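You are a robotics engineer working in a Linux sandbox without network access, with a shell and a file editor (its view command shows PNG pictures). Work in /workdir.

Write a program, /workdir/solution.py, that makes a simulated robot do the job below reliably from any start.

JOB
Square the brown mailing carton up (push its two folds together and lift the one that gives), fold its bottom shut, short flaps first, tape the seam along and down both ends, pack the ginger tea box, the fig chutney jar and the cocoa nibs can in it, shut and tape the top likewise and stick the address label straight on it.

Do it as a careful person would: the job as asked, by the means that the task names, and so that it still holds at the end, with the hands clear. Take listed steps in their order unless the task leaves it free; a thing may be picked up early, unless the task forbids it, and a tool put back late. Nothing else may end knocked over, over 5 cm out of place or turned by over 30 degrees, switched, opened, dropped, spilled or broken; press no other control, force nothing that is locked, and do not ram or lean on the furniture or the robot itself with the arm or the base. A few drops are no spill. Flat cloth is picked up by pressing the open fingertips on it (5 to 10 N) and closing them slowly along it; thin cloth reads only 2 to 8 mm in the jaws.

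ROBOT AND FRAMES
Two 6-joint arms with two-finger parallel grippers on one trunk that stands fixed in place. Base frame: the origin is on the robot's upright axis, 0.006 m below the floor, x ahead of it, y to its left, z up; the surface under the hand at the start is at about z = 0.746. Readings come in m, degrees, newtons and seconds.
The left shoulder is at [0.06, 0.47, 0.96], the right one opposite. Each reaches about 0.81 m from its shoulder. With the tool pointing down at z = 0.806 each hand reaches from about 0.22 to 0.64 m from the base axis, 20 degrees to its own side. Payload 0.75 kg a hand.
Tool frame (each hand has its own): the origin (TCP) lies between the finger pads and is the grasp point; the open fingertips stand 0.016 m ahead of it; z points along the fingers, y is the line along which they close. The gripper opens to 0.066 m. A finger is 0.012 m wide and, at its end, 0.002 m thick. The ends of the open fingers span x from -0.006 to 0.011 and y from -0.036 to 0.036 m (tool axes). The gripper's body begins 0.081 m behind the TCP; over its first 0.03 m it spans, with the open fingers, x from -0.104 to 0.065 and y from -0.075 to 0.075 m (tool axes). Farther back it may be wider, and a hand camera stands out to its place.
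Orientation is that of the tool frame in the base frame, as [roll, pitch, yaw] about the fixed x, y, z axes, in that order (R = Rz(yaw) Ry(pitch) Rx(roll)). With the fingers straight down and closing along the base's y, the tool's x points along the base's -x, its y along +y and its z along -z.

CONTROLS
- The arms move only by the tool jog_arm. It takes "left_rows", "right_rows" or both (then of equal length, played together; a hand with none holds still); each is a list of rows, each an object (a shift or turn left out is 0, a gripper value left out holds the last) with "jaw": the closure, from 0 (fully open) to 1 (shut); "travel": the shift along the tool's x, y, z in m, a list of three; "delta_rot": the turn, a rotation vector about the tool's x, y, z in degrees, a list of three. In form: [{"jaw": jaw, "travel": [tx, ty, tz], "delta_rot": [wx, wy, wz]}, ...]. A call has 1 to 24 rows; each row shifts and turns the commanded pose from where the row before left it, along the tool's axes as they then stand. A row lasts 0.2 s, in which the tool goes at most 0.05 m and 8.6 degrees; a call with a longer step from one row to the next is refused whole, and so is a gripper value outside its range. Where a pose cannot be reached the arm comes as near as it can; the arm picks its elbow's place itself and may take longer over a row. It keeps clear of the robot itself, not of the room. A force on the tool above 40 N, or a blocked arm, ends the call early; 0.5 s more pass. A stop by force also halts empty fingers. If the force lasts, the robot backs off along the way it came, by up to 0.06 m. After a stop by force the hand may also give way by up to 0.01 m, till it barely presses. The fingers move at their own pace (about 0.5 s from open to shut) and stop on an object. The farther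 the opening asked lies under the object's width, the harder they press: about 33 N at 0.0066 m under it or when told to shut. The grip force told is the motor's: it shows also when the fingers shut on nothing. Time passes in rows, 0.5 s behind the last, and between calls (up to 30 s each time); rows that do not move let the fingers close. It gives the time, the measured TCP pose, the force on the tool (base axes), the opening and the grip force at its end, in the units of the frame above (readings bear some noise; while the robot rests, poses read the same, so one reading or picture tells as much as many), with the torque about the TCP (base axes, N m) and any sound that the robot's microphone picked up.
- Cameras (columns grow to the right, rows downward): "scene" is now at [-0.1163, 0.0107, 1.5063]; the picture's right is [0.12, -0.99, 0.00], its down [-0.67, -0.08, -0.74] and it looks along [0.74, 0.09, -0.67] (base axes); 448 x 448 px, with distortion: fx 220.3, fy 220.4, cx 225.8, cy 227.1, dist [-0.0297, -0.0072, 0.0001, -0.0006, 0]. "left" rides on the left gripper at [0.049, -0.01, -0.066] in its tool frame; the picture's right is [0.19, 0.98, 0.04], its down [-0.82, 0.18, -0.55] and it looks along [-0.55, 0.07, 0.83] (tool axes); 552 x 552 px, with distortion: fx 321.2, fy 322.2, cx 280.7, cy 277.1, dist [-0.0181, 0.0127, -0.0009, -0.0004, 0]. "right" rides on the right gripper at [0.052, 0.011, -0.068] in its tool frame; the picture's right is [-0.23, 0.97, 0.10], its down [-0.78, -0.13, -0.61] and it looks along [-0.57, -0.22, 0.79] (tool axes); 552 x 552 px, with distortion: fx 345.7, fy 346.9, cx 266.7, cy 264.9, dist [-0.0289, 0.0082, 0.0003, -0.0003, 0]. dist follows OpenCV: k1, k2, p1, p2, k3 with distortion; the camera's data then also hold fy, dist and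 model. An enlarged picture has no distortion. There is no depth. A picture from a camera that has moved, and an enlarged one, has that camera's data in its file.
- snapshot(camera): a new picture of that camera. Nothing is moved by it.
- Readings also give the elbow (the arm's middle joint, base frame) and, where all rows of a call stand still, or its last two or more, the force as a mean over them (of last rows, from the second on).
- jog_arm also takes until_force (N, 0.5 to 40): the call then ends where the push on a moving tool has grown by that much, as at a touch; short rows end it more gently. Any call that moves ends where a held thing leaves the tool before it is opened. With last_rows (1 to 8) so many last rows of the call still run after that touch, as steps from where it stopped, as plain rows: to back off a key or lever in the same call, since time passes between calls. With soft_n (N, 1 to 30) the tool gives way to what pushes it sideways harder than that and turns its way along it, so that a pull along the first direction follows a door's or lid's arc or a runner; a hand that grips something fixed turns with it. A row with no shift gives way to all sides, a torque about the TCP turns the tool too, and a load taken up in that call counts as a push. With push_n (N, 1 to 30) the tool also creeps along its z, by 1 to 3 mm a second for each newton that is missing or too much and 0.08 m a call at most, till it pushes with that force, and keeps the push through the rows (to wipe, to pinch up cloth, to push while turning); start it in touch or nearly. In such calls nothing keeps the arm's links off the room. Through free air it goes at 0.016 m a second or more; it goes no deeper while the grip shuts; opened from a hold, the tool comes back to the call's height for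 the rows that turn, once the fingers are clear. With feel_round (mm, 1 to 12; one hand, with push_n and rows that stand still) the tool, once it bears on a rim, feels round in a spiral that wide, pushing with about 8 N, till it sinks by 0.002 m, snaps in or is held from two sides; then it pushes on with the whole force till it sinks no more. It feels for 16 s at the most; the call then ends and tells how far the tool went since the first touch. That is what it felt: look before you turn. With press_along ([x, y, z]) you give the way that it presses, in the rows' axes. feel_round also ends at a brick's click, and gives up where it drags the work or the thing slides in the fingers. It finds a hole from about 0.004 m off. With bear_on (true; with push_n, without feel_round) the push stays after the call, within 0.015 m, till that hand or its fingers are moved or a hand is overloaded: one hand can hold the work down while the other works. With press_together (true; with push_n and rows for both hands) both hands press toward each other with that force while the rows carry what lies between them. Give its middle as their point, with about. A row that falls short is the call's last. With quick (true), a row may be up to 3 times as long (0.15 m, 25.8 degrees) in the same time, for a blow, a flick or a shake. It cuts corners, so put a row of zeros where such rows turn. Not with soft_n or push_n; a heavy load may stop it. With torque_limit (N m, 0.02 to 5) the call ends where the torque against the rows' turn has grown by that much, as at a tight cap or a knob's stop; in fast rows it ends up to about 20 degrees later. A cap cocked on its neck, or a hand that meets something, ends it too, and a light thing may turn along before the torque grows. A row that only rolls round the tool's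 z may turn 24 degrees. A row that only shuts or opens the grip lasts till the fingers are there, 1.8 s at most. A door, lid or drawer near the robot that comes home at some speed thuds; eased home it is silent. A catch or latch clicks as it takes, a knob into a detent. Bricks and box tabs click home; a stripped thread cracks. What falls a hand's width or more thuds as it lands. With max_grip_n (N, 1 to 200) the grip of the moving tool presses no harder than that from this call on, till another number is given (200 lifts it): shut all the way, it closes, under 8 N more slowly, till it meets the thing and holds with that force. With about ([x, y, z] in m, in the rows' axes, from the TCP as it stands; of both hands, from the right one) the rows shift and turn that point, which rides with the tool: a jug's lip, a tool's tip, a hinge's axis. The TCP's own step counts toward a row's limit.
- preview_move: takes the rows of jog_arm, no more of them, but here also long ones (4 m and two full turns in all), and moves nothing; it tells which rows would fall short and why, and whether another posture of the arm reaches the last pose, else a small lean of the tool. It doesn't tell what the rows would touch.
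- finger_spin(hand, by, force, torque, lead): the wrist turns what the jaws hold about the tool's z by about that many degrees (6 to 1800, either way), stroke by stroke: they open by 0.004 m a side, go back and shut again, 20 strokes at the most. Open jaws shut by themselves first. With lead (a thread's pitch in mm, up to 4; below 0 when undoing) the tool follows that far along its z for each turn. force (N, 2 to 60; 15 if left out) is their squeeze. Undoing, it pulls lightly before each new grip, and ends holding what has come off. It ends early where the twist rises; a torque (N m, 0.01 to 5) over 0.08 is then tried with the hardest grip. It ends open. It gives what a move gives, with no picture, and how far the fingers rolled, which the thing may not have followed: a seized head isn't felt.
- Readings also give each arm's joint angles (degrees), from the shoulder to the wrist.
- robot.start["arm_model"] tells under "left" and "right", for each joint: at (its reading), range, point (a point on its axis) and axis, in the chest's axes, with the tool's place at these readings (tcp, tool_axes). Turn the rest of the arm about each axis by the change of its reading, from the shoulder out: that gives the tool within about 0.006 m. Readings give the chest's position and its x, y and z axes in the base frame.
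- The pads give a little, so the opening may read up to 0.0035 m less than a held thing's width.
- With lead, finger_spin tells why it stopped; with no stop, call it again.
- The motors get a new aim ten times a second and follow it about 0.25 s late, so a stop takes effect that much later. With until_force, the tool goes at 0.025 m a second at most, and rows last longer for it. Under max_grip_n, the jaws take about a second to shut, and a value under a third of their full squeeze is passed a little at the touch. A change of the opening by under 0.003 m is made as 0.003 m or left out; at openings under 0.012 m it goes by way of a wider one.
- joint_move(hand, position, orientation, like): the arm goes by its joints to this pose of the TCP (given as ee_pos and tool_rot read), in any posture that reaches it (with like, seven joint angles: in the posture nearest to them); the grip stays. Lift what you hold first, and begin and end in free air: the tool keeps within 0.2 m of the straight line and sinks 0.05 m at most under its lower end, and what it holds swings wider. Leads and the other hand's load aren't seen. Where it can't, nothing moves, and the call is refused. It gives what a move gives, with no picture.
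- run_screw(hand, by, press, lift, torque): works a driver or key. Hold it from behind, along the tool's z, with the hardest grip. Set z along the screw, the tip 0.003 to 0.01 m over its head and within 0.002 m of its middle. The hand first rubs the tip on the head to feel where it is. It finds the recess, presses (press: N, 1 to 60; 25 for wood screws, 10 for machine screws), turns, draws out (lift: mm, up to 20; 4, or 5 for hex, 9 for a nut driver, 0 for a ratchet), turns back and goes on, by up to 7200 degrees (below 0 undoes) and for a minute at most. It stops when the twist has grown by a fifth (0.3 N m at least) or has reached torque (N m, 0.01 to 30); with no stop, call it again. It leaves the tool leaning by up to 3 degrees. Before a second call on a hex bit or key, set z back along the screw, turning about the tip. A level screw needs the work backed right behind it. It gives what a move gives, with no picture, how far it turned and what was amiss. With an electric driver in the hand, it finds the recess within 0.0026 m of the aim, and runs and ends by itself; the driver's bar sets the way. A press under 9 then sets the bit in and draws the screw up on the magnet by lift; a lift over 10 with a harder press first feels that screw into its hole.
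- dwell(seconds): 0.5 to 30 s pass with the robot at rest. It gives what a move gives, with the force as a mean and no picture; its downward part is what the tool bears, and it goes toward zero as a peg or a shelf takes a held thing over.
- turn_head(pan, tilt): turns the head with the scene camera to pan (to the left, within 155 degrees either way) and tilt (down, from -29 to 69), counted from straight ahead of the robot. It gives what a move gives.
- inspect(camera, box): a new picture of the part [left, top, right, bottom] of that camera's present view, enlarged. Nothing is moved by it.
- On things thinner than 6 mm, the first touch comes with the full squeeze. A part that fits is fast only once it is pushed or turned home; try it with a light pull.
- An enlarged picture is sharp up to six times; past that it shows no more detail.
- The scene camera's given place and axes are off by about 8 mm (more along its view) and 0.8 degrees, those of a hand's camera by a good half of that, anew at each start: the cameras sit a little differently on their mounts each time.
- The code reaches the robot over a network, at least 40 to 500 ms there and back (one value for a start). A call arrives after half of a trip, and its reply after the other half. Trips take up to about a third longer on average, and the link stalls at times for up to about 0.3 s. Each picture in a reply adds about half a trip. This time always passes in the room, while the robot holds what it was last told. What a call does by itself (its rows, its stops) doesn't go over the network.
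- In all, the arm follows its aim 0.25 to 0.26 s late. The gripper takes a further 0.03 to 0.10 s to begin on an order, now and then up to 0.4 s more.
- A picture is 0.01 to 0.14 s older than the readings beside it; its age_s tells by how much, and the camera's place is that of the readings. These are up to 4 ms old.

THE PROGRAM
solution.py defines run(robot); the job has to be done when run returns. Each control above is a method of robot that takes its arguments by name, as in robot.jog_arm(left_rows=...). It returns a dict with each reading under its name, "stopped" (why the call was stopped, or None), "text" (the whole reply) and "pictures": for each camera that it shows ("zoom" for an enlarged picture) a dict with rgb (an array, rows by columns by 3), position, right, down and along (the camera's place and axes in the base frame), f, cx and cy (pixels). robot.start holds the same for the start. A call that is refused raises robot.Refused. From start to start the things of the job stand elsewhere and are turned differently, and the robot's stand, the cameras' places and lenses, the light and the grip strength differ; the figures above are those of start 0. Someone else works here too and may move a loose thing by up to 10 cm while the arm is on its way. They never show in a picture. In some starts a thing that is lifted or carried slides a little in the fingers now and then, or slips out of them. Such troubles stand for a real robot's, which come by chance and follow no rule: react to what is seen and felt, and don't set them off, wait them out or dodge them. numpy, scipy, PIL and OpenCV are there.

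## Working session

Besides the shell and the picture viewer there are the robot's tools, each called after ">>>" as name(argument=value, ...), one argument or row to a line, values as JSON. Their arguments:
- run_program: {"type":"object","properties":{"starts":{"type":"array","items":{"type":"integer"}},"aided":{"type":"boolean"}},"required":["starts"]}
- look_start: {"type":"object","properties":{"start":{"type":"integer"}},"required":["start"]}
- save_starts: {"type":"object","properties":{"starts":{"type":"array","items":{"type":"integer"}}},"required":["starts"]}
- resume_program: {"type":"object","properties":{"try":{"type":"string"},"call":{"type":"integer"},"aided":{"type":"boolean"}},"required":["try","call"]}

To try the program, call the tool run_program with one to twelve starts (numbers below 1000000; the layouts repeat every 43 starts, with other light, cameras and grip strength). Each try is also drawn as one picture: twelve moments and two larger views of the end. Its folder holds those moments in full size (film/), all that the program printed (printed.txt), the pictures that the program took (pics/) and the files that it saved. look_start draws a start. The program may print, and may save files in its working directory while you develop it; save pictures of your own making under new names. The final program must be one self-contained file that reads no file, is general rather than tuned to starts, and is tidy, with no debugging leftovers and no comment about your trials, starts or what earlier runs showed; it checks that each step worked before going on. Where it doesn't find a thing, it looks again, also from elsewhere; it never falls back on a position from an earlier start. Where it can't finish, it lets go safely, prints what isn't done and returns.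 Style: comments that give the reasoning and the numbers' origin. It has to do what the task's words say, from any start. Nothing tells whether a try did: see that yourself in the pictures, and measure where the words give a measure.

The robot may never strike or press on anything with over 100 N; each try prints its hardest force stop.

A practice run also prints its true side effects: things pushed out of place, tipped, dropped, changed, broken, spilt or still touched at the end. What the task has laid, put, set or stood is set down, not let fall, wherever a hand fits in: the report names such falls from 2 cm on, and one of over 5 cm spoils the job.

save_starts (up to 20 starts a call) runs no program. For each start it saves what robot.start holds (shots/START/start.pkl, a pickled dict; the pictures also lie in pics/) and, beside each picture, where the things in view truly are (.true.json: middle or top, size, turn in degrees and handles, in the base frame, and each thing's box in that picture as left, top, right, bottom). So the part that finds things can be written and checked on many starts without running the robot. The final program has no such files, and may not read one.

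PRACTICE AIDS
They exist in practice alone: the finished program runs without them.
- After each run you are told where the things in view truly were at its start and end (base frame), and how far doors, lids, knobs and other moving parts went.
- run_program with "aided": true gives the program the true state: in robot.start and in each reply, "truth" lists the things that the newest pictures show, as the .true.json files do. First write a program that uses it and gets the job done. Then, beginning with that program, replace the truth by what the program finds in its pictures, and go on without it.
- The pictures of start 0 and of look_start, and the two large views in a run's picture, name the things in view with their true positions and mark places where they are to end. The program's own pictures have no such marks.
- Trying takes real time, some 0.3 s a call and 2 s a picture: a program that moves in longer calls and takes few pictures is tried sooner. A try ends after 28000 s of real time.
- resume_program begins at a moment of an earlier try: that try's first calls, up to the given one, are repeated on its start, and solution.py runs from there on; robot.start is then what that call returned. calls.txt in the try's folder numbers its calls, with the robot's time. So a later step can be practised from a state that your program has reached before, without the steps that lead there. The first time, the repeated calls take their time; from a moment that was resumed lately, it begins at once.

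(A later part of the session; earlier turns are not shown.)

>>> run_program(
  starts=[0],
  aided=true,
)

```text
start 0: the program ran to its end; ended at 15 s after 15 calls; force stops 0; side effects: none; picture: runs/003_start0/film.png
truly, at the start (base frame, m): brown mailing carton middle [0.482, -0.117, 0.747], turned -112.0 degrees; ginger tea box middle [0.352, 0.154, 0.776], turned -26.0 degrees; brown mailing carton inside top [0.44, -0.101, 0.824], turned -112.0 degrees; fig chutney jar middle [0.478, 0.081, 0.779], turned -93.0 degrees; cocoa nibs can middle [0.447, 0.244, 0.783], turned -76.0 degrees; address label middle [0.584, 0.161, 0.821], turned -112.0 degrees; brown mailing carton front bottom flap middle [0.399, -0.084, 0.747], turned to 0.0 degrees (shut 90.0, open 0.0); brown mailing carton left bottom flap middle [0.416, -0.053, 0.754], turned to 0.0 degrees (shut 90.0, open 0.0); brown mailing carton back bottom flap middle [0.343, -0.223, 0.757], turned to 0.0 degrees (shut 90.0, open 0.0); label feeder middle [0.608, 0.151, 0.783], turned -112.0 degrees; brown mailing carton left wall middle [0.495, -0.085, 0.754], turned to 2.0 degrees (shut 90.0, open 0.0); brown mailing carton back wall middle [0.426, -0.256, 0.757], turned to 178.0 degrees (shut 90.0, open 0.0); brown mailing carton left top flap middle [0.574, -0.116, 0.754], turned to 0.0 degrees (shut 90.0, open 0.0); brown mailing carton front top flap middle [0.564, -0.15, 0.747], turned to 0.0 degrees (shut 90.0, open 0.0); brown mailing carton back top flap middle [0.508, -0.289, 0.757], turned to 0.0 degrees (shut 90.0, open 0.0)
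truly, at the end (base frame, m): ginger tea box middle [0.352, 0.154, 0.776], turned -26.0 degrees; brown mailing carton inside top [0.44, -0.101, 0.824], turned -112.0 degrees; fig chutney jar middle [0.478, 0.081, 0.779], turned -93.0 degrees; cocoa nibs can middle [0.447, 0.244, 0.783], turned -76.0 degrees; address label middle [0.584, 0.161, 0.821], turned -112.0 degrees; label feeder middle [0.608, 0.151, 0.783], turned -112.0 degrees; brown mailing carton left bottom flap middle [0.416, -0.053, 0.754], turned to 0.0 degrees (shut 90.0, open 0.0); brown mailing carton left wall middle [0.495, -0.085, 0.754], turned to 2.0 degrees (shut 90.0, open 0.0); brown mailing carton back top flap middle [0.508, -0.289, 0.757], turned to 0.0 degrees (shut 90.0, open 0.0); brown mailing carton back wall middle [0.426, -0.256, 0.757], turned to 178.0 degrees (shut 90.0, open 0.0); brown mailing carton front bottom flap middle [0.399, -0.084, 0.747], turned to 0.0 degrees (shut 90.0, open 0.0); brown mailing carton front top flap middle [0.564, -0.15, 0.747], turned to 0.0 degrees (shut 90.0, open 0.0); brown mailing carton left top flap middle [0.574, -0.116, 0.754], turned to 0.0 degrees (shut 90.0, open 0.0); brown mailing carton back bottom flap middle [0.343, -0.223, 0.757], turned to 0.0 degrees (shut 90.0, open 0.0); carton leaflet middle [0.768, -0.208, 0.878], turned -87.0 degrees; red tape gun middle [0.421, -0.504, 0.775], turned 36.0 degrees
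truly, parts that move: brown mailing carton front bottom flap turns from 90 (shut) to 0 (open) degrees: 0 at the start, 0 to 0 on the way, 0 at the end; brown mailing carton left bottom flap turns from 90 (shut) to 0 (open) degrees: 0 at the start, 0 to 0 on the way, 0 at the end; brown mailing carton back bottom flap turns from 90 (shut) to 0 (open) degrees: 0 at the start, 0 to 0 on the way, 0 at the end; brown mailing carton left wall turns from 90 (shut) to 0 (open) degrees: 2 at the start, 2 to 2 on the way, 2 at the end; brown mailing carton back wall turns from 90 (shut) to 0 (open) degrees: 178 at the start, 178 to 178 on the way, 178 at the end; brown mailing carton left top flap turns from 90 (shut) to 0 (open) degrees: 0 at the start, 0 to 0 on the way, 0 at the end; brown mailing carton front top flap turns from 90 (shut) to 0 (open) degrees: 0 at the start, 0 to 0 on the way, 0 at the end; brown mailing carton back top flap turns from 90 (shut) to 0 (open) degrees: 0 at the start, 0 to 0 on the way, 0 at the end
, 'now': 0.0, 'shut_open': [90.0, 0.0]}
{'name': 'brown mailing carton left wall', 'centre': [0.495, -0.085, 0.754], 'moves': 'turns', 'axis': [-0.93, 0.37, 0.0], 'pivot': [0.467, -0.154, 0.755], 'now': 2.0, 'shut_open': [90.0, 0.0]}
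{'name': 'carton leaflet', 'centre': [0.768, -0.208, 0.878], 'size': [0.42, 0.193, 0.265], 'yaw': -87.0, 'tilt': 0, 'foot_top_z': [0.746, 1.011]}
{'name': 'brown mailing carton front bottom flap', 'centre': [0.399, -0.084, 0.747], 'handles': [[0.385, -0.04, 0.747]], 'moves': 'turns', 'axis': [0.37, 0.93, 0.0], 'pivot': [0.435, -0.098, 0.747], 'now': 0.0, 'shut_open': [90.0, 0.0]}
{'name': 'red tape gun', 'centre': [0.421, -0.504, 0.775], 'size': [0.307, 0.125, 0.058], 'yaw': 36.0, 'tilt': 0, 'foot_top_z': [0.746, 0.804], 'handles': [[0.356, -0.573, 0.775]]}
{'name': 'brown mailing carton left bottom flap', 'centre': [0.416, -0.053, 0.754], 'handles': [[0.379, -0.064, 0.755]], 'moves': 'turns', 'axis': [-0.37, -0.93, 0.03], 'pivot': [0.451, -0.067, 0.754], 'now': 0.0, 'shut_open': [90.0, 0.0]}
t: 12.4
left_ee_pos: [0.4963, 0.1947, 0.893]
left_tool_rot: [179.8, -1.6, 159.9]
left_force: [-12.9, 8.3, -1.1]
left_wrist_torque: [0.26, 0.23, -0.05]
left_grip_width: 0.0659
left_finger_force: 0.1
left_joint angles: [32.2, 37.4, 0.0, 66.0, 0.1, 78.2, 12.0]
left_elbow: [0.2541, 0.3479, 1.162]
right_ee_pos: [0.497, -0.2529, 1.042]
right_tool_rot: [-179.2, 34.0, -179.7]
right_force: [-9.2, -6.8, -2.8]
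right_wrist_torque: [-0.15, 0.34, -0.14]
right_grip_width: 0.0659
right_finger_force: 0.0
right_joint angles: [34.0, 7.0, 0.0, 91.3, -23.0, 55.2, 42.7]
right_elbow: [0.1389, -0.4171, 1.2509]
chest position: [-0.0, -0.0, 0.9602]
chest axes: [[1.0, -0.0001, 0.0], [0.0001, 1.0, 0.0], [0.0, 0.0, 1.0]]
head pan, tilt: [-20.0, 44.9]
t: 14.6
left_ee_pos: [0.4985, 0.1948, 0.8399]
left_tool_rot: [179.0, 37.6, 160.0]
left_force: [10.0, -7.8, -5.0]
left_wrist_torque: [0.21, 0.09, 0.22]
left_grip_width: 0.0659
left_finger_force: 0.2
left_joint angles: [36.3, 25.5, 0.0, 108.0, -46.8, 14.9, 58.9]
left_elbow: [0.2081, 0.3621, 1.2052]
right_ee_pos: [0.4969, -0.2526, 1.042]
right_tool_rot: [-179.2, 34.0, -179.7]
right_force: [-9.8, -6.8, -2.3]
right_wrist_torque: [-0.14, 0.28, -0.13]
right_grip_width: 0.0659
right_finger_force: 0.0
right_joint angles: [34.0, 7.0, 0.0, 91.3, -23.0, 55.2, 42.7]
right_elbow: [0.1389, -0.4171, 1.2509]
chest position: [-0.0, -0.0, 0.9602]
chest axes: [[1.0, 0.0, 0.0], [0.0, 1.0, 0.0], [0.0, 0.0, 1.0]]
head pan, tilt: [-20.0, 44.9]
```

```bash
cd /workdir; mkdir -p tools; cat > tools/mont.py <<'EOF'
#!/usr/bin/env python3
# usage: mont.py out cols size files...
import sys,os
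from PIL import Image,ImageDraw
out,cols,size=sys.argv[1],int(sys.argv[2]),int(sys.argv[3]); fs=sys.argv[4:]
rows=(len(fs)+cols-1)//cols
W=Image.new('RGB',(cols*size,rows*size))
for i,f in enumerate(fs):
    im=Image.open(f).convert('RGB'); s=size/max(im.size); im=im.resize((int(im.width*s),int(im.height*s)),Image.LANCZOS)
    d=ImageDraw.Draw(im); d.rectangle((0,0,110,12),fill=(0,0,0)); d.text((2,0),os.path.basename(f)[:-4],fill=(255,255,0))
    W.paste(im,((i%cols)*size,(i//cols)*size))
W.save(out)
EOF
chmod +x tools/mont.py; ls runs/003_start0/pics/*.png; tools/mont.py /tmp/m.png 3 600 $(ls runs/003_start0/pics/*.png | tail -7)
```

```text
runs/003_start0/pics/000_left.png
runs/003_start0/pics/000_right.png
runs/003_start0/pics/000_scene.png
runs/003_start0/pics/005_scene.png
runs/003_start0/pics/006_zoom.png
runs/003_start0/pics/007_zoom.png
runs/003_start0/pics/008_zoom.png
runs/003_start0/pics/010_right.png
runs/003_start0/pics/012_right.png
runs/003_start0/pics/015_left.png
runs/003_start0/pics/017_left.png
```

View /tmp/m.png

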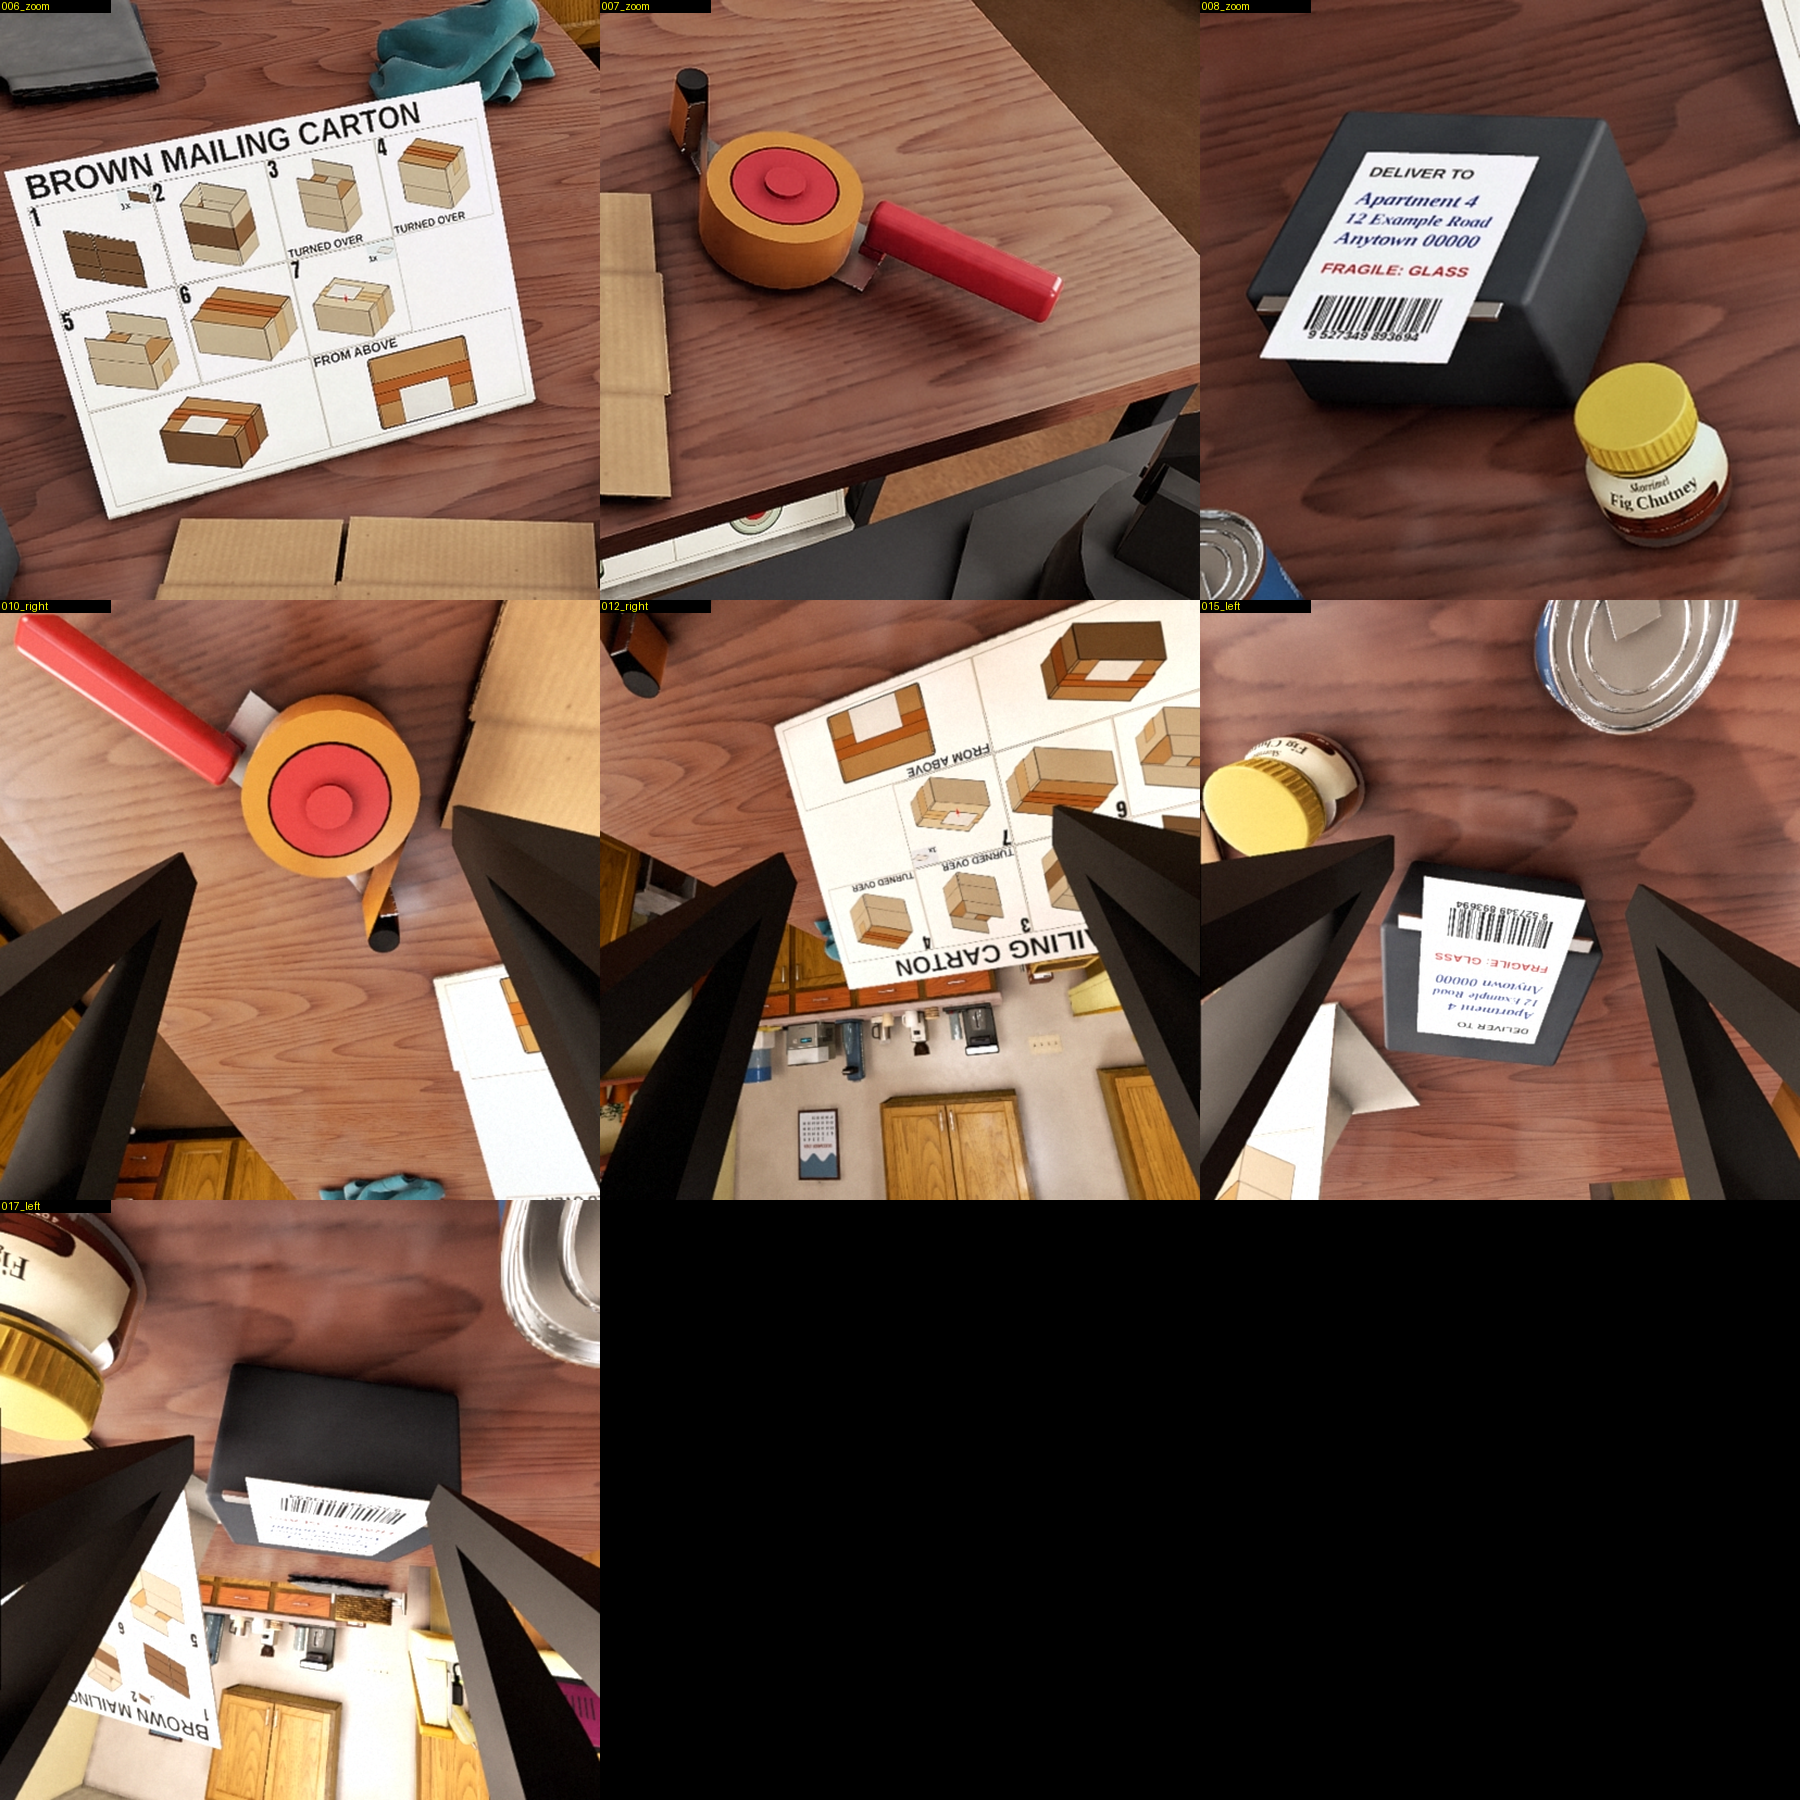

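```bash
cd /workdir; cat > solution.py <<'EOF'
import numpy as np, os
from scipy.spatial.transform import Rotation as Ro
def box_of(p, P, r):
    d=np.array(P)-p['position']; z=d@p['along']
    u=p['cx']+p['f']*(d@p['right'])/z; v=p['cy']+p['f']*(d@p['down'])/z
    h=p['f']*r/z
    return [int(u-h),int(v-h),int(u+h),int(v+h)]
def run(robot):
    N=np.array([0.555,-0.445,0.775])
    r=robot.joint_move(hand='left',position=[0.35,0.5,1.05],orientation=[180,0,180])
    r=robot.turn_head(pan=-20,tilt=45)
    r=robot.joint_move(hand='right',position=[0.45,-0.45,1.0],orientation=[180,0,180])
    r=robot.snapshot(camera='scene'); p=r['pictures']['scene']
    for P,rad in [([0.72,-0.3,0.80],0.1),([0.72,-0.1,0.80],0.1),([0.77,-0.2,0.88],0.1)]:
        r=robot.inspect(camera='scene',box=box_of(p,P,rad))
    for ori,dist in [([180,-15,180],0.10),([180,20,180],0.10),([180,25,270],0.10),([180,25,100],0.10),([180,-50,180],0.1)]:
        R=Ro.from_euler('xyz',ori,degrees=True).as_matrix()
        pos=N-R@np.array([-0.015,-0.02,dist])
        try:
            r=robot.joint_move(hand='right',position=list(pos+[0,0,0.08]),orientation=ori)
            r=robot.joint_move(hand='right',position=list(pos+[0,0,0.01]),orientation=ori); print(r['right_ee_pos'])
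            r=robot.snapshot(camera='right'); p=r['pictures']['right']
            r=robot.inspect(camera='right',box=box_of(p,N,0.05))
            r=robot.joint_move(hand='right',position=list(pos+[0,0,0.08]),orientation=ori)
        except robot.Refused as e: print(e)
EOF
```

```text
(no output)
```

>>> run_program(
  starts=[0],
  aided=true,
)

```text
start 0: the program ran to its end; ended at 25 s after 28 calls; force stops 0; side effects: none; picture: runs/004_start0/film.png
truly, at the start (base frame, m): brown mailing carton middle [0.482, -0.117, 0.747], turned -112.0 degrees; ginger tea box middle [0.352, 0.154, 0.776], turned -26.0 degrees; brown mailing carton inside top [0.44, -0.101, 0.824], turned -112.0 degrees; fig chutney jar middle [0.478, 0.081, 0.779], turned -93.0 degrees; cocoa nibs can middle [0.447, 0.244, 0.783], turned -76.0 degrees; address label middle [0.584, 0.161, 0.821], turned -112.0 degrees; brown mailing carton front bottom flap middle [0.399, -0.084, 0.747], turned to 0.0 degrees (shut 90.0, open 0.0); brown mailing carton left bottom flap middle [0.416, -0.053, 0.754], turned to 0.0 degrees (shut 90.0, open 0.0); brown mailing carton back bottom flap middle [0.343, -0.223, 0.757], turned to 0.0 degrees (shut 90.0, open 0.0); label feeder middle [0.608, 0.151, 0.783], turned -112.0 degrees; brown mailing carton left wall middle [0.495, -0.085, 0.754], turned to 2.0 degrees (shut 90.0, open 0.0); brown mailing carton back wall middle [0.426, -0.256, 0.757], turned to 178.0 degrees (shut 90.0, open 0.0); brown mailing carton left top flap middle [0.574, -0.116, 0.754], turned to 0.0 degrees (shut 90.0, open 0.0); brown mailing carton front top flap middle [0.564, -0.15, 0.747], turned to 0.0 degrees (shut 90.0, open 0.0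); brown mailing carton back top flap middle [0.508, -0.289, 0.757], turned to 0.0 degrees (shut 90.0, open 0.0)
truly, at the end (base frame, m): brown mailing carton middle [0.482, -0.117, 0.747], turned -112.0 degrees; ginger tea box middle [0.352, 0.154, 0.776], turned -26.0 degrees; brown mailing carton inside top [0.44, -0.101, 0.824], turned -112.0 degrees; fig chutney jar middle [0.478, 0.081, 0.779], turned -93.0 degrees; cocoa nibs can middle [0.447, 0.244, 0.783], turned -76.0 degrees; address label middle [0.584, 0.161, 0.821], turned -112.0 degrees; brown mailing carton back top flap middle [0.508, -0.289, 0.757], turned to 0.0 degrees (shut 90.0, open 0.0); red tape gun middle [0.421, -0.504, 0.775], turned 36.0 degrees; brown mailing carton back wall middle [0.426, -0.256, 0.757], turned to 178.0 degrees (shut 90.0, open 0.0); carton leaflet middle [0.768, -0.208, 0.878], turned -87.0 degrees; brown mailing carton back bottom flap middle [0.343, -0.223, 0.757], turned to 0.0 degrees (shut 90.0, open 0.0); brown mailing carton left top flap middle [0.574, -0.116, 0.754], turned to 0.0 degrees (shut 90.0, open 0.0); brown mailing carton left wall middle [0.495, -0.085, 0.754], turned to 2.0 degrees (shut 90.0, open 0.0); brown mailing carton front bottom flap middle [0.399, -0.084, 0.747], turned to 0.0 degrees (shut 90.0, open 0.0); brown mailing carton left bottom flap middle [0.416, -0.053, 0.754], turned to 0.0 degrees (shut 90.0, open 0.0)
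truly, parts that move: brown mailing carton front bottom flap turns from 90 (shut) to 0 (open) degrees: 0 at the start, 0 to 0 on the way, 0 at the end; brown mailing carton left bottom flap turns from 90 (shut) to 0 (open) degrees: 0 at the start, 0 to 0 on the way, 0 at the end; brown mailing carton back bottom flap turns from 90 (shut) to 0 (open) degrees: 0 at the start, 0 to 0 on the way, 0 at the end; brown mailing carton left wall turns from 90 (shut) to 0 (open) degrees: 2 at the start, 2 to 2 on the way, 2 at the end; brown mailing carton back wall turns from 90 (shut) to 0 (open) degrees: 178 at the start, 178 to 178 on the way, 178 at the end; brown mailing carton left top flap turns from 90 (shut) to 0 (open) degrees: 0 at the start, 0 to 0 on the way, 0 at the end; brown mailing carton front top flap turns from 90 (shut) to 0 (open) degrees: 0 at the start, 0 to 0 on the way, 0 at the end; brown mailing carton back top flap turns from 90 (shut) to 0 (open) degrees: 0 at the start, 0 to 0 on the way, 0 at the end
[0.5663, -0.4259, 0.8843]
[0.5067, -0.4258, 0.8741]
[0.5343, -0.5007, 0.8684]
[0.5644, -0.3868, 0.8681]
it found no way there; nothing moved
```

```bash
cd /workdir; R=$(ls -d runs/* | tail -1); cat $R/printed.txt; tools/mont.py /tmp/m.png 3 600 $(ls $R/pics/*zoom.png)
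```

```text
[0.5663, -0.4259, 0.8843]
[0.5067, -0.4258, 0.8741]
[0.5343, -0.5007, 0.8684]
[0.5644, -0.3868, 0.8681]
it found no way there; nothing moved
```

View /tmp/m.png

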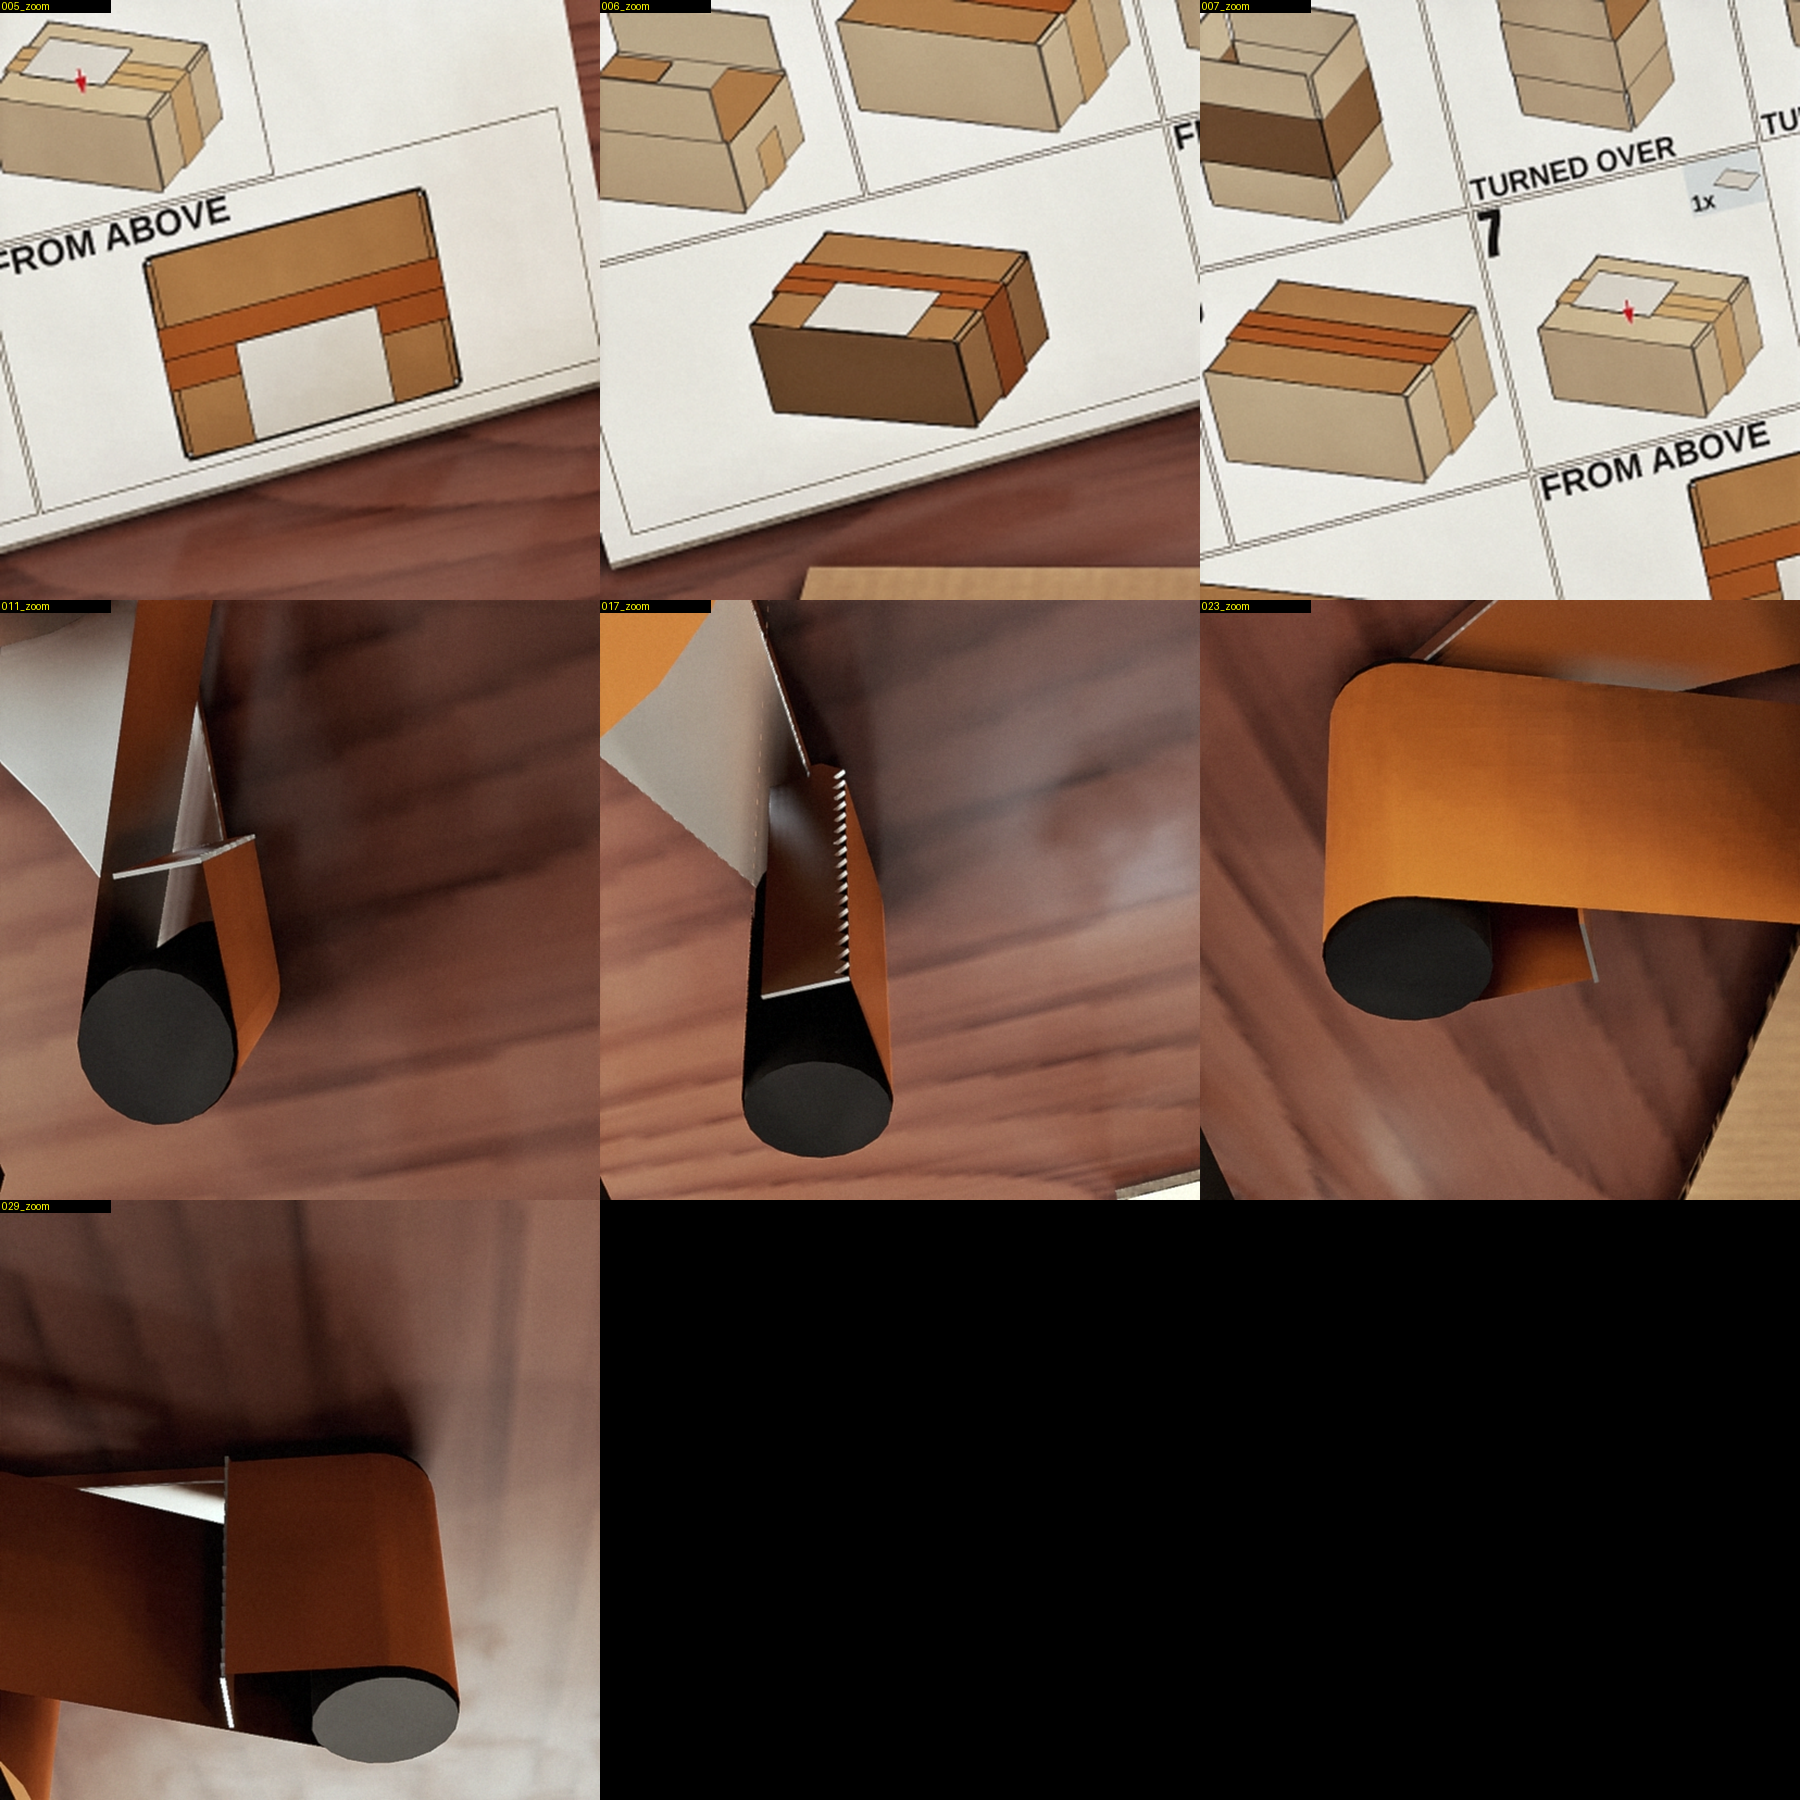

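```bash
cd /workdir; mkdir -p dev; cat > dev/base.py <<'EOF'
import numpy as np, pickle, cv2
from scipy.spatial.transform import Rotation as Ro
np.set_printoptions(precision=4,suppress=True,linewidth=170)
A=lambda *a: np.array(a,float)
X,Y,Z=np.eye(3)
rad,deg=np.radians,np.degrees
def unit(v): v=np.asarray(v,float); return v/np.linalg.norm(v)
def rot(axis,a): return Ro.from_rotvec(unit(axis)*rad(a)).as_matrix()
def frame(z,y):
    z=unit(z); y=unit(np.asarray(y,float)-z*(z@y)); return np.column_stack([np.cross(y,z),y,z])
SH={'left':A(.06,.47,.96),'right':A(.06,-.47,.96)}
UP,OFF,FORE,HAND=0.3058,11.24,0.3,0.1998
LO=A(-175,-104,2,-175,-105,-175); HI=A(175,70,178,175,126,175)
def q6(h,ja):
    q=np.array(ja,float)[[0,1,3,4,5,6]]
    return q*(A(-1,1,1,-1,1,-1) if h=='left' else 1)
def q7(h,q):
    q=np.array(q)*(A(-1,1,1,-1,1,-1) if h=='left' else 1)
    return [float(v) for v in np.insert(q,2,0)]
def fk(h,q):
    R=rot(Z,q[0]); e=SH[h]+R@rot(Y,q[1]+OFF)@Z*UP
    R=R@rot(Y,q[1]+q[2]); w=e+R@Z*FORE
    R=R@rot(Z,q[3])@rot(Y,q[4])@rot(Z,q[5])
    return w+R@Z*HAND,R
def ik(h,p,R):
    d=p-R[:,2]*HAND-SH[h]; L=np.linalg.norm(d)
    if L>UP+FORE-0.002: return []
    q1=deg(np.arctan2(d[1],d[0])); a=deg(np.arctan2(np.hypot(d[0],d[1]),d[2]))
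    b=deg(np.arccos((UP**2+L*L-FORE**2)/(2*UP*L))); c=deg(np.arccos((FORE**2+L*L-UP**2)/(2*FORE*L)))
    q2=a-b-OFF; q3=a+c-q2
    W=(rot(Z,q1)@rot(Y,q2+q3)).T@R
    out=[]
    for s in (1,-1):
        q=A(q1,q2,q3,deg(np.arctan2(s*W[1,2],s*W[0,2])),s*deg(np.arccos(np.clip(W[2,2],-1,1))),deg(np.arctan2(s*W[2,1],-s*W[2,0])))
        if np.all(q>=LO) and np.all(q<=HI): out.append(q)
    return out
def project(p,P):
    d=np.asarray(P,float)-p['position']; z=d@p['along']
    x=(d@p['right'])/z; y=(d@p['down'])/z
    if 'dist' in p:
        k1,k2,p1,p2,k3=p['dist']; r2=x*x+y*y; g=1+k1*r2+k2*r2*r2
        x,y=x*g+2*p1*x*y+p2*(r2+2*x*x),y*g+p1*(r2+2*y*y)+2*p2*x*y
    return np.stack([p['cx']+p['f']*x,p['cy']+p.get('fy',p['f'])*y],-1)
class Bot:
    def __init__(s,robot):
        s.robot=robot; s.r=robot.start; s.cams=dict(robot.start['pictures']); s.T={}
        s.cmd={h:s.pose(h) for h in SH}; s.note(s.r); s.log=[]
    def note(s,r):
        if 'left_ee_pos' in r: s.r=r
        for t in r.get('truth',[]) or []: s.T[t['name'].replace('brown mailing ','').replace('carton ','')]=t
        if r.get('stopped'): print('   STOP',r['stopped'])
        for l in r['text'].split('\n'):
            if not l.startswith(('left','right','chest','head','t:')) and 'times; it has' not in l: print('   TXT',l[:200])
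        return r
    def pose(s,h): return np.array(s.r[h+'_ee_pos']),Ro.from_euler('xyz',s.r[h+'_tool_rot'],degrees=True).as_matrix()
    def q(s,h): return q6(h,s.r[h+'_joint angles'])
    def jm(s,h,p,R,q=None):
        kw={} if q is None else {'like':q7(h,q)}
        s.note(s.robot.joint_move(hand=h,position=[float(v) for v in p],orientation=[float(v) for v in Ro.from_matrix(R).as_euler('xyz',degrees=True)],**kw))
        s.cmd[h]=(np.array(p,float),R)
    def play(s,paths,jaw={},**kw):
        n=max(len(v) for v in paths.values())
        for i in range(0,n,24):
            args={}
            for h,path in paths.items():
                path=path+[path[-1]]*(n-len(path)); rows=[]
                for p,R in path[i:i+24]:
                    p0,R0=s.cmd[h]
                    row={'travel':(R0.T@(p-p0)).tolist(),'delta_rot':Ro.from_matrix(R0.T@R).as_rotvec(degrees=True).tolist()}
                    if h in jaw: row['jaw']=jaw[h]
                    rows.append(row); s.cmd[h]=(p,R)
                args[h+'_rows']=rows
            r=s.note(s.robot.jog_arm(**args,**kw))
            if r['stopped']:
                for h in paths: s.cmd[h]=s.pose(h)
                break
        return r
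    def line(s,a,b,n):
        w=Ro.from_matrix(a[1].T@b[1]).as_rotvec()
        return [(a[0]+(b[0]-a[0])*k/n,a[1]@Ro.from_rotvec(w*k/n).as_matrix()) for k in range(1,n+1)]
    def nsteps(s,a,b,v,w=8):
        return max(1,int(np.ceil(max(np.linalg.norm(b[0]-a[0])/v,deg(Ro.from_matrix(a[1].T@b[1]).magnitude())/w))))
    def go(s,h,*way,v=0.03,w=8,jaw=None,**kw):
        path=[]; a=s.cmd[h]
        for b in way:
            if not isinstance(b,tuple): b=(np.array(b,float),a[1])
            path+=s.line(a,b,s.nsteps(a,b,v,w)); a=b
        return s.play({h:path},{} if jaw is None else {h:jaw},**kw)
    def grip(s,h,j,**kw): return s.play({h:[s.cmd[h]]},{h:j},**kw)
    def st(s,h,tag=''):
        p,R=s.pose(h); c,C=s.cmd[h]
        print(tag,h[0],'t',s.r['t'],'p',p,'err',np.round((p-c)*1000,1),'rot',np.round(Ro.from_matrix(R@C.T).as_rotvec(degrees=True),1),'F',s.r[h+'_force'],'w',s.r[h+'_grip_width'])
    def snap(s,c):
        p=s.note(s.robot.snapshot(camera=c))['pictures'][c]; s.cams[c]=p; return p
    def zoom(s,P,r,c='scene'):
        p=s.cams[c]; u,v=project(p,P); h=p['f']*r/((np.array(P)-p['position'])@p['along'])
        return s.note(s.robot.inspect(camera=c,box=[int(u-h),int(v-h),int(u-h)+int(2*h),int(v-h)+int(2*h)]))['pictures']['zoom']
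    def head(s,pan,tilt):
        s.note(s.robot.turn_head(pan=pan,tilt=tilt)); return s.snap('scene')
    def carton(s,tag=''):
        c=s.T.get('carton',{})
        print(tag,'carton',c.get('centre'),c.get('yaw'),c.get('tilt'),{''.join(w[0] for w in k.split()):t['now'] for k,t in s.T.items() if 'now' in t})
DOWN=frame(-Z,Y)
EOF
cat > tools/mk.sh <<'EOF'
#!/bin/bash
cat /workdir/dev/base.py "$@" > /workdir/solution.py; python3 -m py_compile /workdir/solution.py
EOF
chmod +x tools/mk.sh
cat > dev/e1.py <<'EOF'
def run(robot):
    b=Bot(robot); D=[]
    for h in SH: print(fk(h,b.q(h))[0]-b.pose(h)[0], ik(h,*b.pose(h)))
    b.jm('left',A(.35,.45,1.0),DOWN); b.st('left')
    b.jm('right',A(.4,-.3,.95),DOWN); b.st('right')
    h='right'
    for i in range(3): b.go(h,b.cmd[h]); b.st(h,'zero')
    for d in [Z*.003,Z*.003,Z*.003,Z*.003,Z*.02,-Z*.003,-Z*.003,-Z*.003,-Z*.02,X*.05,-X*.05,Y*.05,-Y*.05,Y*.003,Y*.003,Y*.003]:
        b.go(h,b.cmd[h][0]+d); b.st(h,str(d))
    b.grip(h,1)
    b.go(h,A(.6,-.37,.9),A(.6,-.37,.8)); b.st(h)
    r=b.go(h,A(.6,-.37,.73),v=.004,until_force=6); b.st(h); print(r['text'])
    for i in range(2): b.go(h,b.cmd[h]); b.st(h,'zero')
    b.go(h,A(.6,-.37,.8)); b.st(h)
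    for z in np.arange(.785,.735,-.005): b.go(h,A(.6,-.37,z)); b.st(h,'%.3f'%z)
    b.go(h,A(.6,-.37,.9)); b.st(h)
    b.jm(h,A(.6,-.37,.9),DOWN); b.st(h)
    r=b.go(h,A(.7,-.37,.9)); b.st(h); print(r['text'])
    b.go(h,A(.5,-.37,.9)); b.st(h)
EOF
tools/mk.sh dev/e1.py
```

```text
(no output)
```

>>> run_program(
  starts=[0],
  aided=true,
)

```text
start 0: the program ran to its end; ended at 45 s after 42 calls; force stops 0; side effects: none; picture: runs/005_start0/film.png
truly, at the start (base frame, m): brown mailing carton middle [0.482, -0.117, 0.747], turned -112.0 degrees; ginger tea box middle [0.352, 0.154, 0.776], turned -26.0 degrees; brown mailing carton inside top [0.44, -0.101, 0.824], turned -112.0 degrees; fig chutney jar middle [0.478, 0.081, 0.779], turned -93.0 degrees; cocoa nibs can middle [0.447, 0.244, 0.783], turned -76.0 degrees; address label middle [0.584, 0.161, 0.821], turned -112.0 degrees; brown mailing carton front bottom flap middle [0.399, -0.084, 0.747], turned to 0.0 degrees (shut 90.0, open 0.0); brown mailing carton left bottom flap middle [0.416, -0.053, 0.754], turned to 0.0 degrees (shut 90.0, open 0.0); brown mailing carton back bottom flap middle [0.343, -0.223, 0.757], turned to 0.0 degrees (shut 90.0, open 0.0); label feeder middle [0.608, 0.151, 0.783], turned -112.0 degrees; brown mailing carton left wall middle [0.495, -0.085, 0.754], turned to 2.0 degrees (shut 90.0, open 0.0); brown mailing carton back wall middle [0.426, -0.256, 0.757], turned to 178.0 degrees (shut 90.0, open 0.0); brown mailing carton left top flap middle [0.574, -0.116, 0.754], turned to 0.0 degrees (shut 90.0, open 0.0); brown mailing carton front top flap middle [0.564, -0.15, 0.747], turned to 0.0 degrees (shut 90.0, open 0.0); brown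 mailing carton back top flap middle [0.508, -0.289, 0.757], turned to 0.0 degrees (shut 90.0, open 0.0)
truly, at the end (base frame, m): brown mailing carton middle [0.482, -0.117, 0.747], turned -112.0 degrees; ginger tea box middle [0.352, 0.154, 0.776], turned -26.0 degrees; brown mailing carton inside top [0.44, -0.101, 0.824], turned -112.0 degrees; fig chutney jar middle [0.478, 0.081, 0.779], turned -93.0 degrees; cocoa nibs can middle [0.447, 0.244, 0.783], turned -76.0 degrees; address label middle [0.584, 0.161, 0.821], turned -112.0 degrees; red tape gun middle [0.421, -0.504, 0.775], turned 36.0 degrees; brown mailing carton back top flap middle [0.508, -0.289, 0.757], turned to 0.0 degrees (shut 90.0, open 0.0); brown mailing carton back wall middle [0.426, -0.256, 0.757], turned to 178.0 degrees (shut 90.0, open 0.0); brown mailing carton back bottom flap middle [0.343, -0.223, 0.757], turned to 0.0 degrees (shut 90.0, open 0.0); brown mailing carton left top flap middle [0.574, -0.116, 0.754], turned to 0.0 degrees (shut 90.0, open 0.0); brown mailing carton left wall middle [0.495, -0.085, 0.754], turned to 2.0 degrees (shut 90.0, open 0.0); brown mailing carton front bottom flap middle [0.399, -0.084, 0.747], turned to 0.0 degrees (shut 90.0, open 0.0); brown mailing carton left bottom flap middle [0.416, -0.053, 0.754], turned to 0.0 degrees (shut 90.0, open 0.0); carton leaflet middle [0.768, -0.208, 0.878], turned -87.0 degrees
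truly, parts that move: brown mailing carton front bottom flap turns from 90 (shut) to 0 (open) degrees: 0 at the start, 0 to 0 on the way, 0 at the end; brown mailing carton left bottom flap turns from 90 (shut) to 0 (open) degrees: 0 at the start, 0 to 0 on the way, 0 at the end; brown mailing carton back bottom flap turns from 90 (shut) to 0 (open) degrees: 0 at the start, 0 to 0 on the way, 0 at the end; brown mailing carton left wall turns from 90 (shut) to 0 (open) degrees: 2 at the start, 2 to 2 on the way, 2 at the end; brown mailing carton back wall turns from 90 (shut) to 0 (open) degrees: 178 at the start, 178 to 178 on the way, 178 at the end; brown mailing carton left top flap turns from 90 (shut) to 0 (open) degrees: 0 at the start, 0 to 0 on the way, 0 at the end; brown mailing carton front top flap turns from 90 (shut) to 0 (open) degrees: 0 at the start, 0 to 0 on the way, 0 at the end; brown mailing carton back top flap turns from 90 (shut) to 0 (open) degrees: 0 at the start, 0 to 0 on the way, 0 at the end
.8] rot [-0.2  1.1  0. ] F [-7.2, -0.6, -1.9] w 0.0
0.780 r t 31.5 p [ 0.5973 -0.3705  0.7812] err [-2.7 -0.5  1.2] rot [-0.1  0.5  0. ] F [-6.6, -1.0, 1.1] w 0.0
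0.775 r t 32.4 p [ 0.5993 -0.3703  0.7808] err [-0.7 -0.3  5.8] rot [-0.  -0.1 -0. ] F [-11.6, -2.2, 2.1] w 0.0
0.770 r t 33.2 p [ 0.6003 -0.3702  0.7785] err [ 0.3 -0.2  8.5] rot [ 0.1 -0.3 -0. ] F [-9.2, -1.8, 3.5] w 0.0
0.765 r t 34.0 p [ 0.5992 -0.3702  0.7722] err [-0.8 -0.2  7.2] rot [0. 0. 0.] F [-19.4, -2.7, 3.1] w 0.0
0.760 r t 34.9 p [ 0.5992 -0.3702  0.7657] err [-0.8 -0.2  5.7] rot [0. 0. 0.] F [-18.7, -4.3, 4.9] w 0.0
0.755 r t 35.7 p [ 0.6    -0.37    0.7617] err [0.  0.  6.7] rot [-0.  -0.1 -0. ] F [-16.2, -3.1, 3.8] w 0.0
0.750 r t 36.5 p [ 0.6006 -0.3699  0.7614] err [ 0.6  0.1 11.4] rot [ 0.  -0.3  0. ] F [-12.4, -3.0, 9.0] w 0.0
0.745 r t 37.4 p [ 0.6008 -0.3699  0.7612] err [ 0.8  0.1 16.2] rot [ 0.  -0.3  0. ] F [-23.8, -5.1, 14.9] w 0.0
0.740 r t 38.2 p [ 0.6014 -0.3699  0.7611] err [ 1.4  0.1 21.1] rot [-0.  -0.4 -0.1] F [-26.8, -4.8, 21.1] w 0.0
0.735 r t 39.0 p [ 0.6021 -0.3699  0.7609] err [ 2.1  0.1 25.9] rot [ 0.1 -0.6 -0.1] F [-25.2, -4.8, 24.1] w 0.0
 r t 41.0 p [ 0.5967 -0.3703  0.8812] err [ -3.3  -0.3 -18.8] rot [-0.4  2.   0. ] F [-4.0, -0.1, -7.2] w 0.0
 r t 41.9 p [ 0.5965 -0.3706  0.8763] err [ -3.5  -0.6 -23.7] rot [-0.5  2.5  0. ] F [22.3, 3.8, 0.8] w 0.0
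 r t 43.0 p [ 0.6391 -0.3693  0.8907] err [-60.9   0.7  -9.3] rot [-0.2  1.   0. ] F [-8.8, -1.3, 0.5] w 0.0
t: 43.0
left_ee_pos: [0.35, 0.449, 0.9927]
left_tool_rot: [179.9, -1.7, -179.9]
left_force: [3.1, 0.2, 2.9]
left_wrist_torque: [-0.06, 0.23, -0.05]
left_grip_width: 0.0659
left_finger_force: 0.0
left_joint angles: [4.2, -10.1, 0.0, 114.2, 0.0, 77.6, 4.2]
left_elbow: [0.066, 0.4701, 1.2661]
right_ee_pos: [0.6391, -0.3693, 0.8907]
right_tool_rot: [-179.8, -1.0, 180.0]
right_force: [-8.8, -1.3, 0.5]
right_wrist_torque: [0.14, -0.3, -0.02]
right_grip_width: 0.0
right_finger_force: 25.8
right_joint angles: [9.9, 65.0, 0.0, 14.0, 0.0, 102.1, 9.8]
right_elbow: [0.3529, -0.4189, 1.0329]
right hand out of reach, approached as far as the arm can: row 2 (row 2: the arm is stretched; short by 0.009 m and 0.0 degrees)
right joints allow a turn about the tool's z of: [160.0, -180.0]
chest position: [-0.0, 0.0, 0.96]
chest axes: [[1.0, 0.0, 0.0], [0.0, 1.0, 0.0], [0.0, 0.0, 1.0]]
head pan, tilt: [6.7, 42.1]
 r t 45.2 p [ 0.4402 -0.3705  0.887 ] err [-59.8  -0.5 -13. ] rot [-0.7  2.3  0. ] F [14.3, 2.8, -1.7] w 0.0
```

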